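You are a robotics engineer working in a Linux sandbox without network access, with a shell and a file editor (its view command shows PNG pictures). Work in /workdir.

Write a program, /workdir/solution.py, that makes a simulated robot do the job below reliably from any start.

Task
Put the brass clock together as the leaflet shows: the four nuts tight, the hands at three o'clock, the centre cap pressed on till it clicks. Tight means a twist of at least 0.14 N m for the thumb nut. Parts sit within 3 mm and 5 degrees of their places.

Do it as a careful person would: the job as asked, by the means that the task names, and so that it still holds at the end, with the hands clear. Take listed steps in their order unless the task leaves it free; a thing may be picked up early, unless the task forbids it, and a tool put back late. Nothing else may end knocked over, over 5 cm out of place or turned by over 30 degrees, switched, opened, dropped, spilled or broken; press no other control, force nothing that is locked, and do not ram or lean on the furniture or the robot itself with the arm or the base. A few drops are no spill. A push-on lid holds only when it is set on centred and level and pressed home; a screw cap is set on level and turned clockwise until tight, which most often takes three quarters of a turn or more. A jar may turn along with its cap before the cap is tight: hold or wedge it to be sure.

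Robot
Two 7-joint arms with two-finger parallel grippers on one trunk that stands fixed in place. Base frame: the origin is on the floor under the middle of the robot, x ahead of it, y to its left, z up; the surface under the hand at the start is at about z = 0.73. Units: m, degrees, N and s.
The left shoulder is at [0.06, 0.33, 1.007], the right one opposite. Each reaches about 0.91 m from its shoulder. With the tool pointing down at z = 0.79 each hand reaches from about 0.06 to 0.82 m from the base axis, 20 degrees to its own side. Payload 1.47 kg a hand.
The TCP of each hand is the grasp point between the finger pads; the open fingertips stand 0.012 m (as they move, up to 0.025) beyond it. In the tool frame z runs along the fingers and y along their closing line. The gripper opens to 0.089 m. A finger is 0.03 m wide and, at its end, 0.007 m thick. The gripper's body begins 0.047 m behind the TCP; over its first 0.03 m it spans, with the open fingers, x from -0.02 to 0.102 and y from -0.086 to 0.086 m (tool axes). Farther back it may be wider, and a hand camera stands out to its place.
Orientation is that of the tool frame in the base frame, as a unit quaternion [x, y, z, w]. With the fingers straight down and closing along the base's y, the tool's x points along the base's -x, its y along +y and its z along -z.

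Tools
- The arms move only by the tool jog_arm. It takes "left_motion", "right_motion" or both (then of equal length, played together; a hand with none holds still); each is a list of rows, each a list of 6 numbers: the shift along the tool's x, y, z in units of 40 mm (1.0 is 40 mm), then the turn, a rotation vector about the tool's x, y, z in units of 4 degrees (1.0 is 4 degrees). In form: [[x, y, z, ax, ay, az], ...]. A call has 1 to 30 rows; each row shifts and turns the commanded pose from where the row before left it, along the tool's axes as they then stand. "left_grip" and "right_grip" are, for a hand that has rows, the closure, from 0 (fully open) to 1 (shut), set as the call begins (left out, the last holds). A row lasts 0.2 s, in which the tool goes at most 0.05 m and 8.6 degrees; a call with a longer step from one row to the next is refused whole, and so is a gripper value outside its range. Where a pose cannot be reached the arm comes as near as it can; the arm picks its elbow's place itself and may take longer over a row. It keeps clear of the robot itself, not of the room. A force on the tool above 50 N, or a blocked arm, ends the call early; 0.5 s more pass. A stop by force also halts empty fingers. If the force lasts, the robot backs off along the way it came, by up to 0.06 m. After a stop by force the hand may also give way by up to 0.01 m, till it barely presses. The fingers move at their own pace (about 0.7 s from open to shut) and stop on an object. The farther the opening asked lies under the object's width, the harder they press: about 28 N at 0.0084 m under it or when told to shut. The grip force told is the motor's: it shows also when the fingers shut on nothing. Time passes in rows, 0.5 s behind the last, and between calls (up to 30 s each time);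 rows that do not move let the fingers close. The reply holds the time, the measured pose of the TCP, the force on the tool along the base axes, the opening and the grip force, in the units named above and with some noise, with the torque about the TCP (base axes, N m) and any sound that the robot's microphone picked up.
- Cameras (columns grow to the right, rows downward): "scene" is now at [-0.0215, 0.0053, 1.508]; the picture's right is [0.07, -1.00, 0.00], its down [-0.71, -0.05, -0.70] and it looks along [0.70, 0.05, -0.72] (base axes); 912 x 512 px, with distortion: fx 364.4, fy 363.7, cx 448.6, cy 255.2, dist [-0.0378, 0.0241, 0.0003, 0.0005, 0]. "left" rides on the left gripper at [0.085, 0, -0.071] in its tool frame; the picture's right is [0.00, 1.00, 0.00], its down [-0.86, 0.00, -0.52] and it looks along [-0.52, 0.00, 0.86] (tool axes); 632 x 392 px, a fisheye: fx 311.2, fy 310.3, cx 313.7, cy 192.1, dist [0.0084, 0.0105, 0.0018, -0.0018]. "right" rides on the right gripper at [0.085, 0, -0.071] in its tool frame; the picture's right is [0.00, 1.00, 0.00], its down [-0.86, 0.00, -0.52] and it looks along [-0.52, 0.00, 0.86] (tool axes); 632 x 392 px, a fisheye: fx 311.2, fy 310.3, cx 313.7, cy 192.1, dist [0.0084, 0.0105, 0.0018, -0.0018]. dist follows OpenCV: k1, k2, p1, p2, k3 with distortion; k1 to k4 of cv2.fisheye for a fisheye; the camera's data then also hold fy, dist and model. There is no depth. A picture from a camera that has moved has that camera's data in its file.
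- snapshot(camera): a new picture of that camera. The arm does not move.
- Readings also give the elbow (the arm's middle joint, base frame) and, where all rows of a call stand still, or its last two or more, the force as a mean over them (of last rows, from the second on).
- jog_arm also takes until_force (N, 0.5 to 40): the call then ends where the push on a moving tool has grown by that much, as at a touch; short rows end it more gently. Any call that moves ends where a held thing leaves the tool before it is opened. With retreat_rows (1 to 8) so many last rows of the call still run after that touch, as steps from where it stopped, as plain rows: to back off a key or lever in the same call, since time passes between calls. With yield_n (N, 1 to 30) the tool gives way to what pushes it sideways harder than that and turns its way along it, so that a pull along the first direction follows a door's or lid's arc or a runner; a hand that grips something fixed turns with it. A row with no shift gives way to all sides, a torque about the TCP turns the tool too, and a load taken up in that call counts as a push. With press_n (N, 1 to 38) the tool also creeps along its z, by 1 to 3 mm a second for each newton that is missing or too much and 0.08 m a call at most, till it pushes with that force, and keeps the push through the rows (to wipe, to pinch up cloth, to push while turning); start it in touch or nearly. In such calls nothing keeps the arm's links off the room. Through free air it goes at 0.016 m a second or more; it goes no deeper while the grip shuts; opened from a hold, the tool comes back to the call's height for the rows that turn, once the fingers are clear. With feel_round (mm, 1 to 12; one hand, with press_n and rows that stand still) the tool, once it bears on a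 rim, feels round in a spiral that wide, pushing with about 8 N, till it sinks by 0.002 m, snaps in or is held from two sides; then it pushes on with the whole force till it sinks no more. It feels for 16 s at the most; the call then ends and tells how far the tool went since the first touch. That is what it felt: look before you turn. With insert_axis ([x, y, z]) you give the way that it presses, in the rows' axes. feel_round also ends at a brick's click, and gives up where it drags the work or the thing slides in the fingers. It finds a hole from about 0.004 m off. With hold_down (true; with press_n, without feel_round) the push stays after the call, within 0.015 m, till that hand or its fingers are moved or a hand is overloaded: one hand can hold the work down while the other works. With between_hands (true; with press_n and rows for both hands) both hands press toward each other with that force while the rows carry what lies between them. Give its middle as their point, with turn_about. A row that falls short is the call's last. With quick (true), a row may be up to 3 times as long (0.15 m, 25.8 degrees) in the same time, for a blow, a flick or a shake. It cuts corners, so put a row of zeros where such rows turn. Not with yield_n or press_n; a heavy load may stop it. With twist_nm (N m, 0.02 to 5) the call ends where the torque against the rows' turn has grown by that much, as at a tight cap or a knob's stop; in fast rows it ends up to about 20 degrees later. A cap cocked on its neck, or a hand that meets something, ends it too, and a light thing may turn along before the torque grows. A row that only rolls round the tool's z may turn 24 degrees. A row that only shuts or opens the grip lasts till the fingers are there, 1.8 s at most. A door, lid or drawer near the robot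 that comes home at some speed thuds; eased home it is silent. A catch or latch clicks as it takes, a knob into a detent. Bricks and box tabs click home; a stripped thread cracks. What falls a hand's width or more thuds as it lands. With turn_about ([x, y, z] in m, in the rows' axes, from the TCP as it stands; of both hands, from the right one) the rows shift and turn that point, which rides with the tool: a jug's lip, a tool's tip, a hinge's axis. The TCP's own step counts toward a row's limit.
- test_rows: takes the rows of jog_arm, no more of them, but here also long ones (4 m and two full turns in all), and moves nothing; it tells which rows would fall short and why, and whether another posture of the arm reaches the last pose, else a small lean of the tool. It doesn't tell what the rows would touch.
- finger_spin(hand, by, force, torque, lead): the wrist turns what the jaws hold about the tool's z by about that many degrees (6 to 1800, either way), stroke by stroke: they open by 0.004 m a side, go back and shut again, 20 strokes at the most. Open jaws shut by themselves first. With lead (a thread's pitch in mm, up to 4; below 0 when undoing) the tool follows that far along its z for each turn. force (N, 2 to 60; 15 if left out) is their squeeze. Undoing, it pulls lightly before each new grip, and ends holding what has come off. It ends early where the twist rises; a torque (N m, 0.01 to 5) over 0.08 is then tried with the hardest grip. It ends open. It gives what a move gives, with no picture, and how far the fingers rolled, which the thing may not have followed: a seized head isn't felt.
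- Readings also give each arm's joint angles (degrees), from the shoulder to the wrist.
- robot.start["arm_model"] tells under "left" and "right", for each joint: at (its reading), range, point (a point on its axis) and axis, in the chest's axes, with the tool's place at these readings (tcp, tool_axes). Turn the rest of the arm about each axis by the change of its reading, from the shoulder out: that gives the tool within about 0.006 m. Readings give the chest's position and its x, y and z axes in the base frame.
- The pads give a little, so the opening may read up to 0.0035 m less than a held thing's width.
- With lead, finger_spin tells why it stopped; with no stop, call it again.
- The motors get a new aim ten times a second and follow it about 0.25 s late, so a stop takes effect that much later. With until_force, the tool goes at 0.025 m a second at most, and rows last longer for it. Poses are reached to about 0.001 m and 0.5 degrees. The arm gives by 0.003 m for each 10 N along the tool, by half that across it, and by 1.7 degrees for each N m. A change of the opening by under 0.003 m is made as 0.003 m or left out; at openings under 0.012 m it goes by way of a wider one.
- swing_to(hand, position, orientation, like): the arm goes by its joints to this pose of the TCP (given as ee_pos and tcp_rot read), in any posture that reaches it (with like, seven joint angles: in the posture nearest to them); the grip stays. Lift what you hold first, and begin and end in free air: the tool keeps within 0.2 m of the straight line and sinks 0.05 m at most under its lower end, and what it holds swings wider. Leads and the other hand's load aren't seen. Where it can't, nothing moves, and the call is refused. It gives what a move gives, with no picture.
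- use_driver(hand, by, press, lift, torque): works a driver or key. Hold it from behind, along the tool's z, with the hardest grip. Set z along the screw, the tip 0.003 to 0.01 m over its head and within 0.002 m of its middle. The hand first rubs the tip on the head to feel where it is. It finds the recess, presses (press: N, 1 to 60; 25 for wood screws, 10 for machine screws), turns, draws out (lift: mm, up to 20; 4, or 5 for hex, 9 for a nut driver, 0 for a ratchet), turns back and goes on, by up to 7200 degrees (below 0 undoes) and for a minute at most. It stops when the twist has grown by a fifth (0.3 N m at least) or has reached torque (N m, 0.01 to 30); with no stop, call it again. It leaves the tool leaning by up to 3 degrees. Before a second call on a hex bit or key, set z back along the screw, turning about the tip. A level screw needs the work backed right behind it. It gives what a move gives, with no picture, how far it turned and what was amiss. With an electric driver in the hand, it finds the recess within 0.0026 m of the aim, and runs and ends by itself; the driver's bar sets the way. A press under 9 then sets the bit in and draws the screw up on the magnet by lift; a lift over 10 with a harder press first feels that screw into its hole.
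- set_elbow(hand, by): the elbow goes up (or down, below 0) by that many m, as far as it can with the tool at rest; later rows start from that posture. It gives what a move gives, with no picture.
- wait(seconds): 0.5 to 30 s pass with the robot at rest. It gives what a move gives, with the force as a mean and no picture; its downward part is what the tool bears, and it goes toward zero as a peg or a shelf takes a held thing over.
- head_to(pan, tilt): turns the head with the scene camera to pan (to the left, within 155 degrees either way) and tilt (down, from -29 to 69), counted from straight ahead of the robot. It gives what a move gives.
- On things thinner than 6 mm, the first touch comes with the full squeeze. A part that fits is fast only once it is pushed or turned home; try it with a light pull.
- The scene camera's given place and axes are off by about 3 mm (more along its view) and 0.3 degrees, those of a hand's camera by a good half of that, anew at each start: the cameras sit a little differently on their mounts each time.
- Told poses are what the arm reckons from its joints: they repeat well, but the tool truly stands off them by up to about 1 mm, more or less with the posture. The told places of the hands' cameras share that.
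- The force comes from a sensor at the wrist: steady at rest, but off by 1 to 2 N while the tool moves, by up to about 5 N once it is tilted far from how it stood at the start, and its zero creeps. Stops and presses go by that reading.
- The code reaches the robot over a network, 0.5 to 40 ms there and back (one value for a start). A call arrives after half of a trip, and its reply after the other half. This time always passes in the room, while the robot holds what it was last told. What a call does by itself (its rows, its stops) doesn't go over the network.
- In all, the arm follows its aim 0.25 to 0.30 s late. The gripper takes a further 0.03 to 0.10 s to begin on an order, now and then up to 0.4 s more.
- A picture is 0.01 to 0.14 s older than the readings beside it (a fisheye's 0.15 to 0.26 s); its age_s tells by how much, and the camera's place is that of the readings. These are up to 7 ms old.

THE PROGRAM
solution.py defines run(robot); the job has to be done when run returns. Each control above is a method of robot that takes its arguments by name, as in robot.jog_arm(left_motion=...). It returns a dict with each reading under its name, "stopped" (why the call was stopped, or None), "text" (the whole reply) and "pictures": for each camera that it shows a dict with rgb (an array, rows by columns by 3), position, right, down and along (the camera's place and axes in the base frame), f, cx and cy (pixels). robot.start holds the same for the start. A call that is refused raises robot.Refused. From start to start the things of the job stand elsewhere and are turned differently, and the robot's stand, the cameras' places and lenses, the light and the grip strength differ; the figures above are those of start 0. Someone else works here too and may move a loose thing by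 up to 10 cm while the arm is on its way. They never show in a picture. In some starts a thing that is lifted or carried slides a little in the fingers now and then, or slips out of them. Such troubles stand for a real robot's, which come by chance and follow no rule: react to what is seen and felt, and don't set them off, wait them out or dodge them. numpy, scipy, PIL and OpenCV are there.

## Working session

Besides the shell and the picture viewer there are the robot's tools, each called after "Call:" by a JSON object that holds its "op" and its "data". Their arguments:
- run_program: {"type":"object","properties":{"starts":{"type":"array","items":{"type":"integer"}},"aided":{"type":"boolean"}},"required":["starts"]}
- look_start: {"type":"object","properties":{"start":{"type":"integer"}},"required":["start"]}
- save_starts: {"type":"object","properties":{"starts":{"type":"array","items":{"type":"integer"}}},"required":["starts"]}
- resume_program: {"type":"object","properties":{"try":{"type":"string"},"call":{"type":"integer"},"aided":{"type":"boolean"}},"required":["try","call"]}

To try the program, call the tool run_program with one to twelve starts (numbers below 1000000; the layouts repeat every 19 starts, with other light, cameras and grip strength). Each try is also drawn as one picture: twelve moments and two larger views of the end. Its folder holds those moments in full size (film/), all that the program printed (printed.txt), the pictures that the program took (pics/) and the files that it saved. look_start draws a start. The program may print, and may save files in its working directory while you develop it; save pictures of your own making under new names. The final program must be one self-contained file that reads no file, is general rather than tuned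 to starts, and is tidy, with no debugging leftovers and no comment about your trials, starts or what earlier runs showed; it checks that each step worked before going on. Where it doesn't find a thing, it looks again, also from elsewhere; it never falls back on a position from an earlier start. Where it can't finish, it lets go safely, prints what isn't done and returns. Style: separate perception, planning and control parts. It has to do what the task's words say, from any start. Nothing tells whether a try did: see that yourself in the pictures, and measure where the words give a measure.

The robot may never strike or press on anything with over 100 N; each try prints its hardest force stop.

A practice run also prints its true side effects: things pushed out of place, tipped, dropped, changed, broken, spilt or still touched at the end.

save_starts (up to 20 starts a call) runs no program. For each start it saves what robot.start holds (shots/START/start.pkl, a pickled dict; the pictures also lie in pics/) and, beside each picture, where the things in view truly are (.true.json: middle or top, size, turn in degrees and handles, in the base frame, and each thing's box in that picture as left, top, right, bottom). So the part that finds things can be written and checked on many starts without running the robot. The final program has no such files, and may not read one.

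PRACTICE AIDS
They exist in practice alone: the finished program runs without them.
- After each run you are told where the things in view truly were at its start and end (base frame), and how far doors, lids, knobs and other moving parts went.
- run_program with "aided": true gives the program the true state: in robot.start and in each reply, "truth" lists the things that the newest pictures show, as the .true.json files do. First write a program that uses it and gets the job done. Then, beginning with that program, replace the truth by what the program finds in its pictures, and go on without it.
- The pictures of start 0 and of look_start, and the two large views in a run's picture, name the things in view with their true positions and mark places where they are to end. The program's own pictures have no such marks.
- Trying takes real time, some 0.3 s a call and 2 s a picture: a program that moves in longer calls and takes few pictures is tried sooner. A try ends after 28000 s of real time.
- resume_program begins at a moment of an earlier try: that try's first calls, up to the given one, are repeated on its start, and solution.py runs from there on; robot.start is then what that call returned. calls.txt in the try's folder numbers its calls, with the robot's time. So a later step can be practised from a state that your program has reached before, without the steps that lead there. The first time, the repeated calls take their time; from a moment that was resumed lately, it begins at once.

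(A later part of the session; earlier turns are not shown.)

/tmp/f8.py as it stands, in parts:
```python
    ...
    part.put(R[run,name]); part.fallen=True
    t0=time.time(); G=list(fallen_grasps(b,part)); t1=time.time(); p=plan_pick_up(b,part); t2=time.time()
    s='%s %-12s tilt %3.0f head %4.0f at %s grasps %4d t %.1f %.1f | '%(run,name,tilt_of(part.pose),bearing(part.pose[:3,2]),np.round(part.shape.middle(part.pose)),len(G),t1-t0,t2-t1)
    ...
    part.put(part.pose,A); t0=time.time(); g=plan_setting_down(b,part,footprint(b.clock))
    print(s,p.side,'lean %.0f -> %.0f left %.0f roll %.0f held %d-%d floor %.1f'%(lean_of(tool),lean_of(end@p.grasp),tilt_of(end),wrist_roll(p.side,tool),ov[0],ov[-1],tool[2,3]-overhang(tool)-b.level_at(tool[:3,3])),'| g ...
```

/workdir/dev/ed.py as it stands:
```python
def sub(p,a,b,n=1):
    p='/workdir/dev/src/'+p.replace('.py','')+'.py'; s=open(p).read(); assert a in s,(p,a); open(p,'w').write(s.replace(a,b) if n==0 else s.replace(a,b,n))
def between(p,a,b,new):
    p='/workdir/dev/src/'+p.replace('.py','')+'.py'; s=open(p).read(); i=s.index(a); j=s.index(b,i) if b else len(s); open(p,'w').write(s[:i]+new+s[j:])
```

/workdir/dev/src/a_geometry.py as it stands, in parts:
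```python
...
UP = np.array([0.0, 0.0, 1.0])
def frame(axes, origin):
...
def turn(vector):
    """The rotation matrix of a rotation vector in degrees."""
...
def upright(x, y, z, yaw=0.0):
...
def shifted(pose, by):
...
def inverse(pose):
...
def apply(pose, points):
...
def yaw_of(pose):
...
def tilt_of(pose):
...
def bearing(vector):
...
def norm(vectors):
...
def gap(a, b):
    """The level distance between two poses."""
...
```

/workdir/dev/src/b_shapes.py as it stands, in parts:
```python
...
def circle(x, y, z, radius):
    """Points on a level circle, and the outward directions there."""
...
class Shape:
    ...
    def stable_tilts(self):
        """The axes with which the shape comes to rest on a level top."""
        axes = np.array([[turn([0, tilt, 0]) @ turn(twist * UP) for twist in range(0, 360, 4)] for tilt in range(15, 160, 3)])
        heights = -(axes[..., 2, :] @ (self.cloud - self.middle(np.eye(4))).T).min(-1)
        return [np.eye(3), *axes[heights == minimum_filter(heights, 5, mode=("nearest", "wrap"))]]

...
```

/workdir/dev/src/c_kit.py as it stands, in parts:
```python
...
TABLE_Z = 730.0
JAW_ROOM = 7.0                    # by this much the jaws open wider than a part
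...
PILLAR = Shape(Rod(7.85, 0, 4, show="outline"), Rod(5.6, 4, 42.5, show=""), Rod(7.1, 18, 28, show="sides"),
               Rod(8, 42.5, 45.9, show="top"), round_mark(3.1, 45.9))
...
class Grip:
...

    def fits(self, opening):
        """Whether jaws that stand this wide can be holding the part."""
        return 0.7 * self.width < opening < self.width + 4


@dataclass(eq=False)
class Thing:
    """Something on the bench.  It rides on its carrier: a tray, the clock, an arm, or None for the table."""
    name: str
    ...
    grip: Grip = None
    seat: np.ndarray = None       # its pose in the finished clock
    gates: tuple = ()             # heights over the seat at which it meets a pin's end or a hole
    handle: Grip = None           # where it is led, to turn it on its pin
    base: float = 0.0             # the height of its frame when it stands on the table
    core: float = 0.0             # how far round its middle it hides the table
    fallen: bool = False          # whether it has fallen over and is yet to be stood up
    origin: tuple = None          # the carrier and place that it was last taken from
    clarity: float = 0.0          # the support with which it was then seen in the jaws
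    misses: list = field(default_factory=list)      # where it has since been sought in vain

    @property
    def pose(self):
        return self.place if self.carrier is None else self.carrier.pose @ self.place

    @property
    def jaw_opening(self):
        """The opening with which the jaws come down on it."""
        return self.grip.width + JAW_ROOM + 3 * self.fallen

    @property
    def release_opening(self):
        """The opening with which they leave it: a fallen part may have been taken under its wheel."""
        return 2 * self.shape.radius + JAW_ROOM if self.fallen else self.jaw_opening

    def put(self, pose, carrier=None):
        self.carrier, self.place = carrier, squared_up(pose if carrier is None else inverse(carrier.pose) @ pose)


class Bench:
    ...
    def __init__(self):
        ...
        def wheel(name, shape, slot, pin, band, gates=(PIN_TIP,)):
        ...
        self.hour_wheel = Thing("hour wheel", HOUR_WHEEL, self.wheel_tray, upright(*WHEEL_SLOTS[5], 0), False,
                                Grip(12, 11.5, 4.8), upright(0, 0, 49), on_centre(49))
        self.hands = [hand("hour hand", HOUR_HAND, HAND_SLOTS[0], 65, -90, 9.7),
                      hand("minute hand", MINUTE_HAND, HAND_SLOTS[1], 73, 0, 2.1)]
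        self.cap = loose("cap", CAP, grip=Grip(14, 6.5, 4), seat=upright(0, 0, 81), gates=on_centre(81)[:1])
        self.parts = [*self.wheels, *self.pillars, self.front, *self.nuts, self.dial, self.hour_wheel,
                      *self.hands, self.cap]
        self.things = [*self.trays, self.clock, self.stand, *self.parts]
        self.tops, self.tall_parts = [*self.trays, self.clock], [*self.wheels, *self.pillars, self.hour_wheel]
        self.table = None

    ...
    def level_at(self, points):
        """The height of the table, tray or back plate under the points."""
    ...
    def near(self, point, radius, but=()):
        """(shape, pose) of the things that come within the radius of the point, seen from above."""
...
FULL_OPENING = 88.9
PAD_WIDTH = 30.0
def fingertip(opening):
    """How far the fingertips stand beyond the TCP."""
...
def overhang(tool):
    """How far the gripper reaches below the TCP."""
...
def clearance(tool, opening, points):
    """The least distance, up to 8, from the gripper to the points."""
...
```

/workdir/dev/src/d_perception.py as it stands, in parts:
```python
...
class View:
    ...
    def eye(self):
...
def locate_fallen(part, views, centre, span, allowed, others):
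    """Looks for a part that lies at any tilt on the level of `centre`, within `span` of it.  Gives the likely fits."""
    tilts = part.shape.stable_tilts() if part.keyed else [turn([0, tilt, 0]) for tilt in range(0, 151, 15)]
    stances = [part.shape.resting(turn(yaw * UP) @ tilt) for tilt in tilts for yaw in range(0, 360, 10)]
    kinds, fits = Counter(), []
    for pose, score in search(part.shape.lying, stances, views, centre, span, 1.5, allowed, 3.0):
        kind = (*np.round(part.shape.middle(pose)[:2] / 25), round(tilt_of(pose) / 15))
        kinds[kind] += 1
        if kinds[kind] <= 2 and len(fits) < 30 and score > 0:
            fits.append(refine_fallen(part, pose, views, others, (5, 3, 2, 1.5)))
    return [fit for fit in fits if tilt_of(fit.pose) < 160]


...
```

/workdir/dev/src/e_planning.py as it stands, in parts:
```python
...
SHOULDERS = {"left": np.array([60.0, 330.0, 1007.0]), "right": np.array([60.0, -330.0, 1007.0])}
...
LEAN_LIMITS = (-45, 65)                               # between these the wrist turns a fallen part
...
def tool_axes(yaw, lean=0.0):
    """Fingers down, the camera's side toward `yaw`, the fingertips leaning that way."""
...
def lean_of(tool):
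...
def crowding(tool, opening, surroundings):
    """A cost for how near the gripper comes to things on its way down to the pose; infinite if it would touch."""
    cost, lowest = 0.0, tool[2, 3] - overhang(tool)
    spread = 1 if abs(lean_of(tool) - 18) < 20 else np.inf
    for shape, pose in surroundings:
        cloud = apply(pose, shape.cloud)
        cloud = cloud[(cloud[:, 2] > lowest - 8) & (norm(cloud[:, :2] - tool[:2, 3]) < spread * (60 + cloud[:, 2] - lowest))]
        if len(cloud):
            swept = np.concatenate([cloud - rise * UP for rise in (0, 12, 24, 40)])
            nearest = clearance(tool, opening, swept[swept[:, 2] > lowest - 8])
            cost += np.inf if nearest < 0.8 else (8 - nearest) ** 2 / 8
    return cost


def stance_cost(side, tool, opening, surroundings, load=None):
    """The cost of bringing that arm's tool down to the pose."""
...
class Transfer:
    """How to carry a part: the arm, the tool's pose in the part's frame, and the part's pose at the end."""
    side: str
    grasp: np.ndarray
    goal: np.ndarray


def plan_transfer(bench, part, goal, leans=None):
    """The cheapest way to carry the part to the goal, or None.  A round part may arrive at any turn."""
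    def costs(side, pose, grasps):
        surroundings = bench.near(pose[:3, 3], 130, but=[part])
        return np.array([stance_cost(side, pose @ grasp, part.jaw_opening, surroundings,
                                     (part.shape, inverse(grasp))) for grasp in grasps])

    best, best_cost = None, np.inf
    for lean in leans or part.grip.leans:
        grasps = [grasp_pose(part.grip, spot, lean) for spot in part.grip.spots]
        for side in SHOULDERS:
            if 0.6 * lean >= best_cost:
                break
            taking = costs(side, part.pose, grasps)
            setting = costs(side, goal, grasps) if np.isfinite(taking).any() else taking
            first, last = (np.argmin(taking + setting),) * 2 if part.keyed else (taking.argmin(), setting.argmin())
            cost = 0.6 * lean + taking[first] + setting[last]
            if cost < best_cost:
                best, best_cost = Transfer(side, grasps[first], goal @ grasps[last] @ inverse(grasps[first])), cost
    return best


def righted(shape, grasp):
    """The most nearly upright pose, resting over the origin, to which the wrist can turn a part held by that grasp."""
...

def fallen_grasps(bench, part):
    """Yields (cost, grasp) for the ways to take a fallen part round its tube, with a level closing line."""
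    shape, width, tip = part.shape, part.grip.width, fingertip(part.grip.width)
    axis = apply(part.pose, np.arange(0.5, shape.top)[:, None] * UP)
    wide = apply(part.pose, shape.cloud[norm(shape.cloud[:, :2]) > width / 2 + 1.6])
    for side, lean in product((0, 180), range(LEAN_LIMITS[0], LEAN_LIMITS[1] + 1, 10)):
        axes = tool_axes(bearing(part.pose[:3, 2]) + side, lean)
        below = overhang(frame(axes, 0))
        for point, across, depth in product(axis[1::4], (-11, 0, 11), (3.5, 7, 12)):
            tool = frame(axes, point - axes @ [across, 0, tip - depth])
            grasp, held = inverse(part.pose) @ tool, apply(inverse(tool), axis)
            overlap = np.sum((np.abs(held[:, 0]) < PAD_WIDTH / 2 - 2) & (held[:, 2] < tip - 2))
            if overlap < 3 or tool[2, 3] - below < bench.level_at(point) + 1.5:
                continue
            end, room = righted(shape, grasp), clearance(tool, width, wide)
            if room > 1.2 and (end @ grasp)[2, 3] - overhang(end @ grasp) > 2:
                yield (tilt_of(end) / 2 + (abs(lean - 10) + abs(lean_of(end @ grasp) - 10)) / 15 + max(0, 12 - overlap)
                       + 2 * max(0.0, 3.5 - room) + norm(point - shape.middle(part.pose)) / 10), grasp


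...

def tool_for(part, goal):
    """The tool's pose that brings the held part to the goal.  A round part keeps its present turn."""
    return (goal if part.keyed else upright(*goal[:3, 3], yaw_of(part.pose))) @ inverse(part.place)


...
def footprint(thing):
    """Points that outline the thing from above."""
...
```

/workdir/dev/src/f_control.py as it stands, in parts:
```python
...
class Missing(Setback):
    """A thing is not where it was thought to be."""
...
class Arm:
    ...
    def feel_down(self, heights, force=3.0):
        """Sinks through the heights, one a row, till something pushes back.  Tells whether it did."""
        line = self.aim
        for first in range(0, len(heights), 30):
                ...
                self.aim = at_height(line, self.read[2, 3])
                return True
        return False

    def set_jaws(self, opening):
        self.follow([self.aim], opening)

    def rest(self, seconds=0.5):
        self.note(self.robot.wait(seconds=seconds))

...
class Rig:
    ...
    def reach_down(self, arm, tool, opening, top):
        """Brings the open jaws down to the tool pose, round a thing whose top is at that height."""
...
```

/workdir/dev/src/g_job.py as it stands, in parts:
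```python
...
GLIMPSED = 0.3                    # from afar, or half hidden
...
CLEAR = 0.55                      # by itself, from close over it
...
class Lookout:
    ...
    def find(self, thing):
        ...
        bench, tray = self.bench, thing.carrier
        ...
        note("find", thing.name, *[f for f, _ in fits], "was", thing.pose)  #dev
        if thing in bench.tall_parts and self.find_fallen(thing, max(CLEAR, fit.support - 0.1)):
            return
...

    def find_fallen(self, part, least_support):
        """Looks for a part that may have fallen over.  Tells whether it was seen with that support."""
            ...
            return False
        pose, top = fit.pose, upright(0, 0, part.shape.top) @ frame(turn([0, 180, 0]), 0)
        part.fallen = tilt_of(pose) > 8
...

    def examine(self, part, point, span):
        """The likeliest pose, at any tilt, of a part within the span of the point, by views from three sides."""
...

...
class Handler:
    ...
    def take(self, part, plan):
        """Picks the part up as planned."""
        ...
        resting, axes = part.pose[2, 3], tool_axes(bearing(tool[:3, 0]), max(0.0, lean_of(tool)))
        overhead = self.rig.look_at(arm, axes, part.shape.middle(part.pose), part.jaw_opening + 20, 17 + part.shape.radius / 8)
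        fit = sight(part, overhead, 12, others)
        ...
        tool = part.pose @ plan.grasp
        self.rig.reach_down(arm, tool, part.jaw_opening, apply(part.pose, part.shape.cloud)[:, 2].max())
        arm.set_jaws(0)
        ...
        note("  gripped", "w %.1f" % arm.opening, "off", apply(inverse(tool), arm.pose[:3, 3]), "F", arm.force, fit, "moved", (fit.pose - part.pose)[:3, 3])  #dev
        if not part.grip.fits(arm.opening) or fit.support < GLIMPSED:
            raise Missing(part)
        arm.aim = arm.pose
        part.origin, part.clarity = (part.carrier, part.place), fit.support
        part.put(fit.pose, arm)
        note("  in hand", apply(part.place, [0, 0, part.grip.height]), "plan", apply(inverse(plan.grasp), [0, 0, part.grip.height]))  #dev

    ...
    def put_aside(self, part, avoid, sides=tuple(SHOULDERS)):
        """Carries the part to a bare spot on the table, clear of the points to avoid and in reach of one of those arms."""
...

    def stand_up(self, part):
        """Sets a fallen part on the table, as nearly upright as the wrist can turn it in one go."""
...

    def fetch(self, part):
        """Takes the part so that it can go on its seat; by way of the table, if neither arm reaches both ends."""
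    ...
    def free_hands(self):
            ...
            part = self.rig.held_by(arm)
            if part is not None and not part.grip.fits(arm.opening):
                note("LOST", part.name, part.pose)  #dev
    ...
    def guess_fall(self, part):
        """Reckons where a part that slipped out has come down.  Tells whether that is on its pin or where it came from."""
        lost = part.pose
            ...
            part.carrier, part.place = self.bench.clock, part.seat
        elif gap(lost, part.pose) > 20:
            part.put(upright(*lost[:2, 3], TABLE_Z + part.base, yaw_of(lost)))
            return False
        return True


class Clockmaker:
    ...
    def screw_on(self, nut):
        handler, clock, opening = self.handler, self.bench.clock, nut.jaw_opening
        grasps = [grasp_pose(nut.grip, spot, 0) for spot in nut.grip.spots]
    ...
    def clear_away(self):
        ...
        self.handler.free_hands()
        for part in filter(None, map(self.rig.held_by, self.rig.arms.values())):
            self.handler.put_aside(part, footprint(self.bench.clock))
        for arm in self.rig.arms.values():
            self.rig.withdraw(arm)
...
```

```bash
cd /workdir; python - <<'E'
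exec(open('/workdir/dev/ed.py').read())
# kit
between('c_kit','''
    def fits(self, opening):''','''

@dataclass(eq=False)''','')
between('c_kit','''    @property
    def jaw_opening''','''    def put(self, pose''','''    @property
    def release_opening(self):
        """How wide the jaws open to leave it; a fallen part may have been taken under its wheel."""
        return (2 * self.shape.radius if self.fallen else self.grip.width) + JAW_ROOM

    def is_held_by(self, opening):
        """Whether jaws that stand this wide can be holding it."""
        return 0.7 * self.girth < opening < self.girth + 4

''')
sub('c_kit','''    clarity: float = 0.0          # the support with which it was then seen in the jaws
''','''    girth: float = 0.0            # its width where the jaws then took it
    clarity: float = 0.0          # the support with which it was then seen in them
''')
sub('c_kit','self.tops, self.tall_parts = [*self.trays, self.clock], [*self.wheels, *self.pillars, self.hour_wheel]','self.tops = [*self.trays, self.clock]\n        self.may_topple = [*self.wheels, *self.pillars, self.hour_wheel, *self.hands]')
sub('b_shapes','return [np.eye(3), *axes[','return [np.eye(3), turn([0, 180, 0]), *axes[')
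sub('d_perception','for tilt in range(0, 151, 15)]','for tilt in range(0, 181, 15)]')
sub('d_perception','return [fit for fit in fits if tilt_of(fit.pose) < 160]','return [fit for fit in fits if tilt_of(fit.pose) < 160 or part.shape.top < part.shape.radius + 5]')
# planning
sub('e_planning','''    """How to carry a part: the arm, the tool's pose in the part's frame, and the part's pose at the end."""
    side: str
    grasp: np.ndarray
    goal: np.ndarray
''','''    """How to take and carry a part."""
    side: str
    grasp: np.ndarray             # the tool's pose in the part's frame
    width: float                  # of the part between the pads
    opening: float                # of the jaws as they come down
    goal: np.ndarray = None       # the part's pose at the end
''')
sub('e_planning','''        return np.array([stance_cost(side, pose @ grasp, part.jaw_opening, surroundings,
                                     (part.shape, inverse(grasp))) for grasp in grasps])

    best, best_cost = None, np.inf
''','''        return np.array([stance_cost(side, pose @ grasp, opening, surroundings, (part.shape, inverse(grasp)))
                         for grasp in grasps])

    best, best_cost, opening = None, np.inf, part.grip.width + JAW_ROOM
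''')
sub('e_planning','''                best, best_cost = Transfer(side, grasps[first], goal @ grasps[last] @ inverse(grasps[first])), cost
''','''                end = goal @ grasps[last] @ inverse(grasps[first])
                best, best_cost = Transfer(side, grasps[first], part.grip.width, opening, end), cost
''')
between('e_planning','def fallen_grasps','def tool_for','''def fallen_grasps(bench, part, width, low, high):
    """Yields (cost, grasp) for the ways to take a fallen part, with a level closing line, where it has that width."""
    shape, tip, middle = part.shape, fingertip(width), part.shape.middle(part.pose)
    band = apply(part.pose, np.arange(low + 0.5, high)[:, None] * UP)
    wider = apply(part.pose, shape.cloud[norm(shape.cloud[:, :2]) > width / 2 + 1.6])
    yaws = bearing(part.pose[:3, 2]) + np.arange(0, 360, 180 if tilt_of(part.pose) < 170 else 20)
    for yaw, lean in product(yaws, range(LEAN_LIMITS[0], LEAN_LIMITS[1] + 1, 10)):
        axes = tool_axes(yaw, lean)
        below = overhang(frame(axes, 0))
        for point, across, depth in product(band[1::4], (-11, 0, 11), (3.5, 7, 12)):
            tool = frame(axes, point - axes @ [across, 0, tip - depth])
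            grasp, held = inverse(part.pose) @ tool, apply(inverse(tool), band)
            overlap = np.sum((np.abs(held[:, 0]) < PAD_WIDTH / 2 - 2) & (held[:, 2] < tip - 2))
            if overlap < min(3, len(band)) or tool[2, 3] - below < bench.level_at(point) + 1.2:
                continue
            end, room = righted(shape, grasp), clearance(tool, width, wider)
            over_table = (end @ grasp)[2, 3] - overhang(end @ grasp)
            if room > 1.2 and over_table > -3:
                strain = (abs(lean - 10) + abs(lean_of(end @ grasp) - 10)) / 15 + norm(point - middle) / 10
                yield tilt_of(end) / 2 + strain + max(0, 12 - overlap) + 2 * max(0, 3.5 - room) + 3 * max(0, 2 - over_table), grasp


def plan_pick_up(bench, part):
    """The cheapest way to take a fallen part, by its tube or across its rim, so that it can be stood up; or None."""
    shape, girths = part.shape, [(part.grip.width, 0, part.shape.top)]
    girths += [(2 * rod.radius, rod.low, rod.high) for rod in shape.solids
               if isinstance(rod, Rod) and rod.radius > max(shape.radius - 1, part.grip.width)]
    options = [(cost + extra, grasp, girth[0], opening) for girth in girths for cost, grasp in fallen_grasps(bench, part, *girth)
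               for extra, opening in ((0, girth[0] + 10), (6, girth[0] + 5), (3, min(2 * shape.radius + 10, FULL_OPENING)))]
    best, best_cost, surroundings = None, np.inf, bench.near(part.pose[:3, 3], 330)
    for (cost, grasp, width, opening), side in product(sorted(options, key=lambda option: option[0]), SHOULDERS):
        if cost > best_cost:
            break
        cost += stance_cost(side, part.pose @ grasp, opening, surroundings, (shape, inverse(grasp)))
        if cost < best_cost:
            best, best_cost = Transfer(side, grasp, width, opening), cost
    return best


''')
sub('e_planning','''            cost += np.inf if nearest < 0.8 else (8 - nearest) ** 2 / 8
''','''            if nearest < 0.8:
                return np.inf
            cost += (8 - nearest) ** 2 / 8
''')
sub('e_planning','''    spread = 1 if abs(lean_of(tool) - 18) < 20 else np.inf
''','')
sub('e_planning','''        cloud = cloud[(cloud[:, 2] > lowest - 8) & (norm(cloud[:, :2] - tool[:2, 3]) < spread * (60 + cloud[:, 2] - lowest))]
''','''        cloud = cloud[cloud[:, 2] > lowest - 8]
''')
# job
sub('g_job','if thing in bench.tall_parts and self.find_fallen(thing, max(CLEAR, fit.support - 0.1)):','''doubtful = thing.fallen or fit.support < CLEAR or len(thing.misses) > 1
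        if doubtful and thing in bench.may_topple and self.find_fallen(thing, max(CLEAR, fit.support - 0.1)):''')
between('g_job','        pose, top = fit.pose, upright(0, 0, part.shape.top)','    def examine','''        pose, level = fit.pose, self.bench.level_at(part.shape.middle(fit.pose))
        part.fallen = tilt_of(pose) > 8
        if part.shape is PILLAR and tilt_of(pose) > 60:
            # Its ends look alike, and it falls away from its foot.
            pose = min(pose, pose @ frame(turn([0, 180, 0]), PILLAR.top * UP), key=partial(gap, part.misses[0]))
        cloud = apply(pose, part.shape.cloud)
        sunk = np.percentile(self.bench.level_at(cloud) - cloud[:, 2], 98) - 1
        part.put(shifted(pose, np.clip(sunk, 0, 3) * UP) if part.fallen else upright(*pose[:2, 3], level, yaw_of(pose)))
        return True

''')
sub('g_job','part.jaw_opening + 20, 17','plan.opening + 20, 17')
sub('g_job','self.rig.reach_down(arm, tool, part.jaw_opening,','self.rig.reach_down(arm, tool, plan.opening,')
sub('g_job','''        if not part.grip.fits(arm.opening) or fit.support < GLIMPSED:
            raise Missing(part)
        arm.aim = arm.pose
        part.origin, part.clarity = (part.carrier, part.place), fit.support
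''','''        part.origin, part.girth, part.clarity = (part.carrier, part.place), plan.width, fit.support
        if not part.is_held_by(arm.opening) or fit.support < GLIMPSED:
            raise Missing(part)
        arm.aim = arm.pose
''')
sub('g_job','not part.grip.fits(arm.opening):','not part.is_held_by(arm.opening):')
sub('g_job','self.bench.clock, nut.jaw_opening','self.bench.clock, nut.release_opening')
between('g_job','    def stand_up','    def fetch','''    def empty_hands(self, but=None):
        for part in map(self.rig.held_by, self.rig.arms.values()):
            if part not in (None, but):
                self.put_aside(part, footprint(self.bench.clock))

    def pick_up(self, part):
        """Takes a fallen part; first its neighbours, one by one, where they leave the jaws no room."""
        middle = part.shape.middle(part.pose)[:2]
        distances = {other: norm(footprint(other) - middle).min() for other in self.bench.parts
                     if other.carrier in self.bench.trays and other is not part}
        plan = plan_pick_up(self.bench, part)
        for other in sorted(distances, key=distances.get):
            if plan is None and distances[other] < 55:
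                self.put_aside(other, np.r_[footprint(self.bench.clock), circle(*middle, 0, 60)[0][:, :2]])
                plan = plan_pick_up(self.bench, part)
        self.take(part, plan)

    def stand_up(self, part):
        """Sets a fallen part on the table, as nearly upright as the wrist can turn it in one go."""
        self.empty_hands(but=part)
        if not isinstance(part.carrier, Arm):
            self.pick_up(part)
        self.put_aside(part, footprint(self.bench.clock))
        part.fallen = tilt_of(part.pose) > 1
        if part.fallen:
            raise Missing(part)

''')
sub('g_job','''        for part in filter(None, map(self.rig.held_by, self.rig.arms.values())):
            self.handler.put_aside(part, footprint(self.bench.clock))
''','''        self.handler.empty_hands()
''')
sub('g_job','''        """Reckons where a part that slipped out has come down.  Tells whether that is on its pin or where it came from."""''','''        """Reckons where a part that slipped out has come down.  Tells whether it is likely back on a peg or on its pin."""''')
sub('g_job','''        elif gap(lost, part.pose) > 20:
            part.put(upright(*lost[:2, 3], TABLE_Z + part.base, yaw_of(lost)))
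            return False
        return True
''','''            return True
        if gap(lost, part.pose) > 20:
            part.put(upright(*lost[:2, 3], TABLE_Z + part.base, yaw_of(lost)))
        elif lost[2, 3] < part.pose[2, 3] + 45 or part not in self.bench.may_topple:
            return True
        part.fallen = part in self.bench.may_topple
        return False
''')
s=open('/tmp/f8.py').read()
s=s.replace("G=list(fallen_grasps(b,part)); ","G=[]; cl=apply(part.pose,part.shape.cloud); part.put(shifted(part.pose,np.clip(np.percentile(b.level_at(cl)-cl[:,2],98)-1,0,3)*UP)); ").replace("print(s,p.side,","print(s,p.side,'w %.0f/%.0f'%(p.width,p.opening),")
open('/tmp/f8.py','w').write(s)
E
python dev/build.py final; python dev/lint.py
export OMP_NUM_THREADS=1 OPENBLAS_NUM_THREADS=1; (python /tmp/f8.py 0 > /tmp/o0.txt 2>&1 & python /tmp/f8.py 1 > /tmp/o1.txt 2>&1; wait); cat /tmp/o0.txt /tmp/o1.txt | sort -k3,3 | sed 's/grasps    0 t 0.0//'
```

```text
unknown attrs ['Refused', 'finger_spin', 'jog_arm', 'snapshot', 'swing_to', 'wait']
unused ['_', 'run']
lines 2091 long 19
(23, 20) anchor       tilt 101 head  -13 at [612. 490. 742.]  0.5 |  left w 9/19 lean -15 -> 65 left 21 roll -29 held 22-44 floor 1.7 | goal (array([582., 507., 732.]), 2) 0.0
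(23, 27) anchor       tilt 120 head  -31 at [642. 369. 757.]  0.6 |  left w 9/19 lean -15 -> 65 left 40 roll -34 held 21-38 floor 1.6 | goal (array([616., 516., 738.]), -3) 0.0
(23, 28) anchor       tilt 119 head  176 at [608. 529. 743.]  0.5 |  left w 9/19 lean 15 -> -45 left 59 roll -25 held 21-39 floor 1.8 | goal (array([630., 529., 746.]), 71) 0.0
(23, 15) barrel       tilt 127 head  -86 at [760. 448. 752.]  1.2 |  left w 59/69 lean -35 -> 65 left 27 roll -95 held 1-30 floor 4.3 | goal (array([720., 513., 740.]), -33) 0.0
(23, 27) barrel       tilt  25 head   90 at [716. 461. 767.]  1.1 |  left w 9/19 lean -5 -> 20 left 0 roll 78 held 26-44 floor 37.7 | goal (array([720., 520., 730.]), 6) 0.0
(23, 20) escape wheel tilt  42 head   99 at [610. 357. 765.]  1.8 |  left w 9/19 lean 35 -> -7 left 0 roll -84 held 18-44 floor 14.8 | goal (array([610., 490., 730.]), -2) 0.0
(23, 28) escape wheel tilt  40 head  134 at [604. 302. 765.]  1.3 |  left w 9/19 lean 35 -> -5 left 0 roll -43 held 18-44 floor 14.6 | goal (array([610., 490., 730.]), 2) 0.0
(23, 28) hour wheel   tilt 127 head  -96 at [601. 133. 742.]  0.6 |  NONE
(23, 15) large wheel  tilt 135 head   -1 at [647. 230. 765.]  0.7 |  left w 9/19 lean -5 -> 65 left 65 roll 9 held 0-10 floor 27.9 | goal (array([581., 167., 744.]), -4) 0.0
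(23, 27) large wheel  tilt  56 head   42 at [735. 343. 765.]  0.8 |  left w 9/19 lean 5 -> 61 left 0 roll 40 held 29-44 floor 23.8 | goal (array([720., 520., 730.]), 0) 0.0
(23, 28) large wheel  tilt  50 head  168 at [620. 288. 763.]  0.7 |  left w 9/19 lean 55 -> 5 left 0 roll -8 held 30-44 floor 21.1 | goal (array([620., 500., 730.]), -3) 0.0
(23, 15) medium wheel tilt 142 head  -48 at [664. 141. 751.]  0.7 |  left w 9/19 lean -5 -> 65 left 72 roll -31 held 0-13 floor 26.6 | goal (array([579., 164., 743.]), 8) 0.0
(23, 20) medium wheel tilt  59 head   18 at [720. 246. 760.]  0.7 |  left w 9/19 lean 5 -> 64 left 0 roll 24 held 37-44 floor 22.4 | goal (array([680., 150., 730.]), 0) 0.0
(23, 27) medium wheel tilt  59 head   18 at [657. 165. 747.]  0.7 |  left w 9/19 lean -5 -> 54 left 0 roll 32 held 37-44 floor 21.0 | goal (array([630., 160., 730.]), 6) 0.0
(23, 28) medium wheel tilt 143 head  -20 at [795. 267. 753.]  0.7 |  left w 9/19 lean 15 -> 65 left 93 roll -15 held 0-13 floor 27.0 | goal (array([708., 500., 755.]), -15) 0.0
(23, 15) pillar 1     tilt  85 head  111 at [628. -57. 751.]  7.1 |  right w 15/25 lean -5 -> 65 left 15 roll 82 held 37-45 floor 1.2 | goal (array([ 710., -136.,  732.]), 76) 0.0
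(23, 15) pillar 3     tilt  89 head  157 at [ 597. -162.  751.]  2.6 |  NONE
(23, 15) pillar 4     tilt  88 head  -91 at [ 631. -249.  751.]  0.7 |  right w 15/25 lean 65 -> -23 left 0 roll 81 held 14-27 floor 1.3 | goal (array([ 700., -240.,  730.]), 80) 0.0
(23, 20) pillar 1     tilt  86 head -125 at [ 646. -164.  751.]  0.8 |  NONE
(23, 27) pillar 1     tilt  88 head -138 at [ 634. -107.  751.]  0.8 |  right w 15/25 lean 45 -> -43 left 0 roll 22 held 37-45 floor 2.2 | goal (array([ 650., -380.,  730.]), -69) 0.0
(23, 27) pillar 3     tilt  71 head -143 at [ 698. -187.  744.]  1.4 |  right w 15/25 lean 45 -> -26 left 0 roll 25 held 14-30 floor 5.8 | goal (array([ 710., -380.,  730.]), -85) 0.0
(23, 27) pillar 4     tilt  95 head -101 at [ 727. -213.  737.]  0.6 |  right w 15/25 lean -5 -> 65 left 25 roll -110 held 21-45 floor 1.5 | goal (array([ 700., -380.,  733.]), 5) 0.0
(23, 28) pillar 1     tilt  95 head  158 at [ 731. -138.  737.]  0.5 |  right w 15/25 lean 15 -> -45 left 35 roll -38 held 18-41 floor 1.2 | goal (array([ 690., -403.,  734.]), -85) 0.1
(23, 28) pillar 3     tilt  89 head -122 at [ 639. -210.  751.]  0.8 |  right w 15/25 lean 55 -> -34 left 0 roll 47 held 17-28 floor 1.8 | goal (array([ 720., -130.,  730.]), -120) 0.0
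(23, 28) pillar 4     tilt  89 head -111 at [ 652. -260.  751.]  0.6 |  right w 15/25 lean 65 -> -24 left 0 roll 64 held 18-30 floor 1.7 | goal (array([ 710., -380.,  730.]), 78) 0.0
```

```bash
cd /workdir && ls && wc -l dev/src/*.py && cat dev/build.py && cat dev/x_drop.py
```

```text
dev
pics
runs
shots
solution.py
start0
   144 dev/src/a_geometry.py
   191 dev/src/b_shapes.py
   261 dev/src/c_kit.py
   428 dev/src/d_perception.py
   268 dev/src/e_planning.py
   255 dev/src/f_control.py
   575 dev/src/g_job.py
  2122 total
"""python dev/build.py [final] [until=STEP] [from=RUN:STEP] [off=dict] [extra=file]"""
import sys, glob, base64, zlib, pickle, re
A=dict(a.split('=',1) if '=' in a else (a,1) for a in sys.argv[1:])
src=''.join(open(f).read() for f in sorted(glob.glob('/workdir/dev/src/*.py')))
if 'final' in A:
    src=''.join(l for l in src.splitlines(True) if not l.rstrip().endswith('#dev'))
else:
    state=''
    if 'from' in A:
        run,step=A['from'].split(':'); d=glob.glob('/workdir/runs/%s*'%run)[0] if '_' not in run else '/workdir/runs/'+run
        raw=open(d+'/state_%s.pkl'%step.replace(' ','_'),'rb').read(); state=base64.b64encode(zlib.compress(raw)).decode()
        print('resume: try',d.split('/')[-1],'call',pickle.loads(raw)['dev']['calls'])
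    src+='\n\n'+open('/workdir/dev/devaid.py').read()+'DEV_UNTIL = %r\nDEV_STATE = %r\n'%(A.get('until'),state)
    src+='DEV_SKIP = %r\n'%A.get('skip','').split(',')
    if 'extra' in A: src+=open(A['extra']).read()
open('/workdir/solution.py','w').write(src); compile(src,'solution.py','exec')

def _drop_steps(self):
    bench, rig, handler = self.bench, self.rig, self.handler
    rng = np.random.default_rng(int(abs(self.robot.start["right_ee_pos"][0]) * 1e4))
    def drop(part):
        plan = plan_transfer(bench, part, part.pose)
        handler.take(part, plan)
        arm = part.carrier
        handler.lift(arm)
        off = rng.uniform(1.0, 4.5) * heading(rng.uniform(0, 360))
        arm.move(nudged(arm.aim, [*off, *rng.normal(0, 2, 2), 0], part.pose))
        arm.set_jaws(part.grip.width + 10)
        part.carrier, part.place = part.origin
        arm.rest(1.5)
        first = DEV["views"]
        for yaw in (0, 50, -50):
            rig.look_at(arm, tool_axes(bearing(part.pose[:3, 3] - SHOULDERS[arm.side]) + yaw, 10), part.pose[:3, 3] + 10 * UP, FULL_OPENING, 22)
        note("DROP", part.name, first, off)
    def safe(part):
        def step():
            try: drop(part)
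            except (Setback, self.robot.Refused) as e:
                note("SKIP", part.name, e); handler.free_hands()
        return step
    parts = [*bench.wheels, bench.hour_wheel, *bench.hands, bench.nuts[3], bench.nuts[1], bench.pillars[3], bench.pillars[0], bench.pillars[2], bench.cap, bench.dial, bench.front]
    return _steps(self)[:5] + [("drop " + p.name, safe(p)) for p in parts] + [("overview", self.lookout.overview)]
_steps = Clockmaker.steps
Clockmaker.steps = _drop_steps
```

```bash
cd /workdir && cat dev/src/a_geometry.py dev/src/b_shapes.py
```

```text
"""Assembles the brass skeleton clock.

Lengths are in mm and angles in degrees, save where the robot is spoken to.
A pose is a 4 x 4 matrix.  The file has these parts: geometry, models of the
kit and the gripper, perception, planning, control, and the job itself.
"""
import re
from collections import Counter
from copy import copy
from dataclasses import dataclass, field, replace
from functools import cached_property, partial
from itertools import islice, product

import cv2
import numpy as np
from scipy import fft
from scipy.ndimage import minimum_filter
from scipy.optimize import least_squares
from scipy.spatial import cKDTree
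from scipy.spatial.transform import Rotation


# =============================================================================
# Geometry
# =============================================================================

UP = np.array([0.0, 0.0, 1.0])


def frame(axes, origin):
    pose = np.eye(4)
    pose[:3, :3], pose[:3, 3] = axes, origin
    return pose


def turn(vector):
    """The rotation matrix of a rotation vector in degrees."""
    return Rotation.from_rotvec(np.radians(vector)).as_matrix()


def turn_vector(axes):
    return np.degrees(Rotation.from_matrix(axes[:3, :3]).as_rotvec())


def upright(x, y, z, yaw=0.0):
    return frame(turn([0, 0, yaw]), [x, y, z])


def shifted(pose, by):
    return frame(pose[:3, :3], pose[:3, 3] + by)


def at_height(pose, z):
    return shifted(pose, UP * (z - pose[2, 3]))


def nudged(pose, step, about):
    """The pose after a shift and turn (six numbers) in the frame `about`."""
    return about @ frame(turn(step[3:]), step[:3]) @ inverse(about) @ pose


def squared_up(pose):
    """The pose without the skew that rounding leaves in its axes."""
    return frame(Rotation.from_matrix(pose[:3, :3]).as_matrix(), pose[:3, 3])


def inverse(pose):
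    return frame(pose[:3, :3].T, -pose[:3, :3].T @ pose[:3, 3])


def apply(pose, points):
    return np.asarray(points, float) @ pose[:3, :3].T + pose[:3, 3]


def yaw_of(pose):
    return float(np.degrees(np.arctan2(pose[1, 0] - pose[0, 1], pose[0, 0] + pose[1, 1])))


def tilt_of(pose):
    return float(np.degrees(np.arccos(np.clip(pose[2, 2], -1, 1))))


def heading(angle):
    return np.array([np.cos(np.radians(angle)), np.sin(np.radians(angle)), 0.0])


def bearing(vector):
    return float(np.degrees(np.arctan2(vector[1], vector[0])))


def wrap(angle):
    return (angle + 180.0) % 360.0 - 180.0


def norm(vectors):
    return np.linalg.norm(vectors, axis=-1)


def gap(a, b):
    """The level distance between two poses."""
    return float(norm(a[:2, 3] - b[:2, 3]))


# Flat figures, as functions that give the signed distance from their outline.

def disc(x, y, radius):
    return lambda p: np.hypot(p[..., 0] - x, p[..., 1] - y) - radius


def ring(inner, outer):
    return lambda p: np.abs(np.hypot(p[..., 0], p[..., 1]) - (inner + outer) / 2) - (outer - inner) / 2


def oblong(x, y, half_x, half_y, corner=0.0):
    def distance(p):
        q = np.abs(p[..., :2] - [x, y]) - [half_x - corner, half_y - corner]
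        return norm(np.maximum(q, 0)) + np.minimum(q.max(-1), 0) - corner
    return distance


def bar(start, end, width):
    start, span = np.array(start, float), np.subtract(end, start)

    def distance(p):
        q = p[..., :2] - start
        return norm(q - np.clip(q @ span / (span @ span), 0, 1)[..., None] * span) - width / 2
    return distance


def kite(x, back, front, half_width):
    def distance(p):
        return np.max([(side * (p[..., 0] - x) * half_width + (np.abs(p[..., 1]) - half_width) * length)
                       / np.hypot(length, half_width) for side, length in ((-1, back), (1, front))], axis=0)
    return distance


def union(*figures):
    return lambda p: np.min([figure(p) for figure in figures], axis=0)


def cut(figure, *holes):
    return lambda p: np.maximum(figure(p), -union(*holes)(p))


# =============================================================================
# Shapes: solids whose edges are looked for in pictures and kept clear of
# =============================================================================

STEP, GOLD_LINE, DARK_LINE = 0, 1, -1


@dataclass
class Edges:
    """Points on a shape's edges, the edges' directions, and their kinds."""
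    points: np.ndarray
    along: np.ndarray
    kind: np.ndarray

    @staticmethod
    def of(points, along, kind=STEP):
        return Edges(points, np.broadcast_to(along, points.shape), np.full(len(points), kind))

    @staticmethod
    def joined(pieces):
        pieces = list(pieces) + [Edges.of(np.zeros((0, 3)), UP)]
        return Edges(*(np.concatenate([getattr(piece, name) for piece in pieces])
                       for name in ("points", "along", "kind")))

    def only(self, keep):
        return Edges(self.points[keep], self.along[keep], self.kind[keep])

    def placed(self, pose):
        return Edges(apply(pose, self.points), self.along @ pose[:3, :3].T, self.kind)


def circle(x, y, z, radius):
    """Points on a level circle, and the outward directions there."""
    count = int(np.clip(4 * radius, 14, 72))
    angles = np.arange(count) * 2 * np.pi / count
    outward = np.c_[np.cos(angles), np.sin(angles), np.zeros(count)]
    return [x, y, z] + radius * outward, outward


def sight_line(points, eye, low, high):
    """Where the lines from the points to the eye enter and leave a layer, and which cross it."""
    span = eye - points
    rise = np.where(np.abs(span[:, 2]) < 1e-6, 1e-6, span[:, 2])
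    shares = np.sort(np.clip(np.c_[low - points[:, 2], high - points[:, 2]] / rise[:, None], 0, 1))
    enter, leave = (points + shares[:, [i]] * span for i in (0, 1))
    return enter, leave, np.abs(leave[:, 2] - enter[:, 2]) > 0.3


class Drawing:
    """Lines on a face that looks up."""

    def __init__(self, lines):
        self.lines, self.cloud = lines, np.zeros((0, 3))

    def edges(self, eye):
        return self.lines.only(self.lines.points[:, 2] < eye[2])

    def hides(self, points, eye, margin):
        return np.zeros(len(points), bool)


def round_mark(radius, z, x=0.0, y=0.0, kind=STEP):
    points, outward = circle(x, y, z, radius)
    return Drawing(Edges.of(points, np.cross(UP, outward), kind))


def stroke(start, end, count):
    span = np.subtract(end, start)
    return Edges.of(start + (np.arange(count)[:, None] + 0.5) / count * span, span / norm(span), DARK_LINE)


class Prism:
    """An upright solid.  `show` names its edges that pictures show well."""

    def __init__(self, rim, outward, low, high, show):
        self.rim, self.outward, self.low, self.high, self.show = rim, outward, low, high, show

    def edges(self, eye):
        facing = np.sum((eye - self.rim) * self.outward, axis=1) > 0
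        pieces = []
        for name, z, open_to_eye in (("top", self.high, eye[2] > self.high), ("foot", self.low, eye[2] < self.low)):
            line = Edges.of(self.rim + z * UP, np.cross(UP, self.outward))
            if name in self.show:
                pieces.append(line.only(facing | open_to_eye))
            elif "outline" in self.show:
                pieces.append(line.only(facing != open_to_eye))
        return Edges.joined(pieces)


class Rod(Prism):
    def __init__(self, radius, low, high, x=0.0, y=0.0, show="top sides"):
        super().__init__(*circle(x, y, 0.0, radius), low, high, show)
        self.radius, self.centre = radius, np.array([x, y, 0.0])
        wall = self.rim[::2] if radius > 3.5 else self.rim[::4]
        lid = [self.centre + (wall - self.centre) * share for share in np.arange(0, 1, 4 / radius)]
        self.cloud = np.concatenate([wall + z * UP for z in np.linspace(low, high, int((high - low) / 5) + 2)]
                                    + [layer + high * UP for layer in lid])

    def edges(self, eye):
        pieces = [super().edges(eye)]
        away = norm((eye - self.centre)[:2])
        if "sides" in self.show and away > 3 * self.radius:
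            heights = np.arange(self.low + 1.5, self.high - 1.0, 2.0)[:, None] * UP
            for side in (-1, 1):
                outward = heading(bearing(eye - self.centre) + side * np.degrees(np.arccos(self.radius / away)))
                pieces.append(Edges.of(self.centre + self.radius * outward + heights, -side * UP))
        return Edges.joined(pieces)

    def hides(self, points, eye, margin):
        enter, leave, crosses = sight_line(points, eye, self.low, self.high)
        start, span = (enter - self.centre)[:, :2], (leave - enter)[:, :2]
        share = np.clip(-np.sum(start * span, 1) / np.maximum(np.sum(span * span, 1), 1e-9), 0, 1)
        return crosses & (norm(start + share[:, None] * span) < self.radius + margin)


class Slab(Prism):
    """A flat figure with a thickness; `size` bounds the figure."""

    def __init__(self, figure, size, low, high, show="outline", spacing=3.0):
        self.figure = figure
        ticks = np.arange(-size, size, 0.25)
        inside = figure(np.stack(np.meshgrid(ticks, ticks), -1)) < 0
        chains = cv2.findContours(inside.astype(np.uint8), cv2.RETR_LIST, cv2.CHAIN_APPROX_NONE)[0]
        rim = np.concatenate([ticks[chain[::int(np.clip(len(chain) / 12, 1, spacing / 0.28)), 0]] for chain in chains])
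        for _ in range(2):
            slope = np.stack([figure(rim + step) - figure(rim - step) for step in 0.4 * np.eye(2)], 1) / 0.8
            outward = slope / np.maximum(norm(slope), 1e-6)[:, None]
            rim = rim - figure(rim)[:, None] * outward
        smooth = norm(slope) > 0.97
        super().__init__(np.pad(rim[smooth], ((0, 0), (0, 1))), np.pad(outward[smooth], ((0, 0), (0, 1))), low, high, show)
        face = np.stack(np.meshgrid(ticks[::20], ticks[::20], [0.0]), -1).reshape(-1, 3)
        self.cloud = np.concatenate([self.rim + low * UP, self.rim + high * UP, face[figure(face) < 0] + high * UP])

    def hides(self, points, eye, margin):
        enter, leave, crosses = sight_line(points, eye, self.low, self.high)
        hidden = np.zeros(len(points), bool)
        if crosses.any():
            probes = enter[crosses] + np.linspace(0, 1, 5)[:, None, None] * (leave - enter)[crosses]
            hidden[crosses] = self.figure(probes).min(0) < margin
        return hidden


class Shape:
    def __init__(self, *solids):
        self.solids = solids
        self.cloud = np.concatenate([solid.cloud for solid in solids])
        self.radius, self.top = norm(self.cloud[:, :2]).max(), self.cloud[:, 2].max()

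    def middle(self, pose):
        return apply(pose, [0, 0, self.top / 2])

    def resting(self, axes):
        """The pose with those axes in which the shape lies on the level z = 0, its middle over the origin."""
        return frame(axes, -np.r_[axes[:2, 2] * self.top / 2, (self.cloud @ axes[2]).min()])

    def stable_tilts(self):
        """The axes with which the shape comes to rest on a level top."""
        axes = np.array([[turn([0, tilt, 0]) @ turn(twist * UP) for twist in range(0, 360, 4)] for tilt in range(15, 160, 3)])
        heights = -(axes[..., 2, :] @ (self.cloud - self.middle(np.eye(4))).T).min(-1)
        return [np.eye(3), turn([0, 180, 0]), *axes[heights == minimum_filter(heights, 5, mode=("nearest", "wrap"))]]

    @cached_property
    def lying(self):
        """The shape with the edges that show once it has fallen over."""
        solids = [copy(solid) for solid in self.solids]
        for rod in (solid for solid in solids if isinstance(solid, Rod)):
            rod.show = (rod.show.replace("outline", "") + " foot" if rod.low == 0 else rod.show) + " sides"
        return Shape(*solids)

    def edges(self, eye):
        """The edges that an eye sees; both are in the shape's own frame."""
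        edges = Edges.joined(solid.edges(eye) for solid in self.solids)
        return edges.only(~self.hides(edges.points, eye, -0.2))

    def hides(self, points, eye, margin):
        return np.any([solid.hides(points, eye, margin) for solid in self.solids], axis=0)


class Placed:
    """A shape at a pose, as a solid of a larger shape."""

    def __init__(self, shape, pose):
        self.shape, self.pose, self.cloud = shape, pose, apply(pose, shape.cloud)

    def edges(self, eye):
        return self.shape.edges(apply(inverse(self.pose), eye)).placed(self.pose)

    def hides(self, points, eye, margin):
        return self.shape.hides(apply(inverse(self.pose), points), apply(inverse(self.pose), eye), margin)
```

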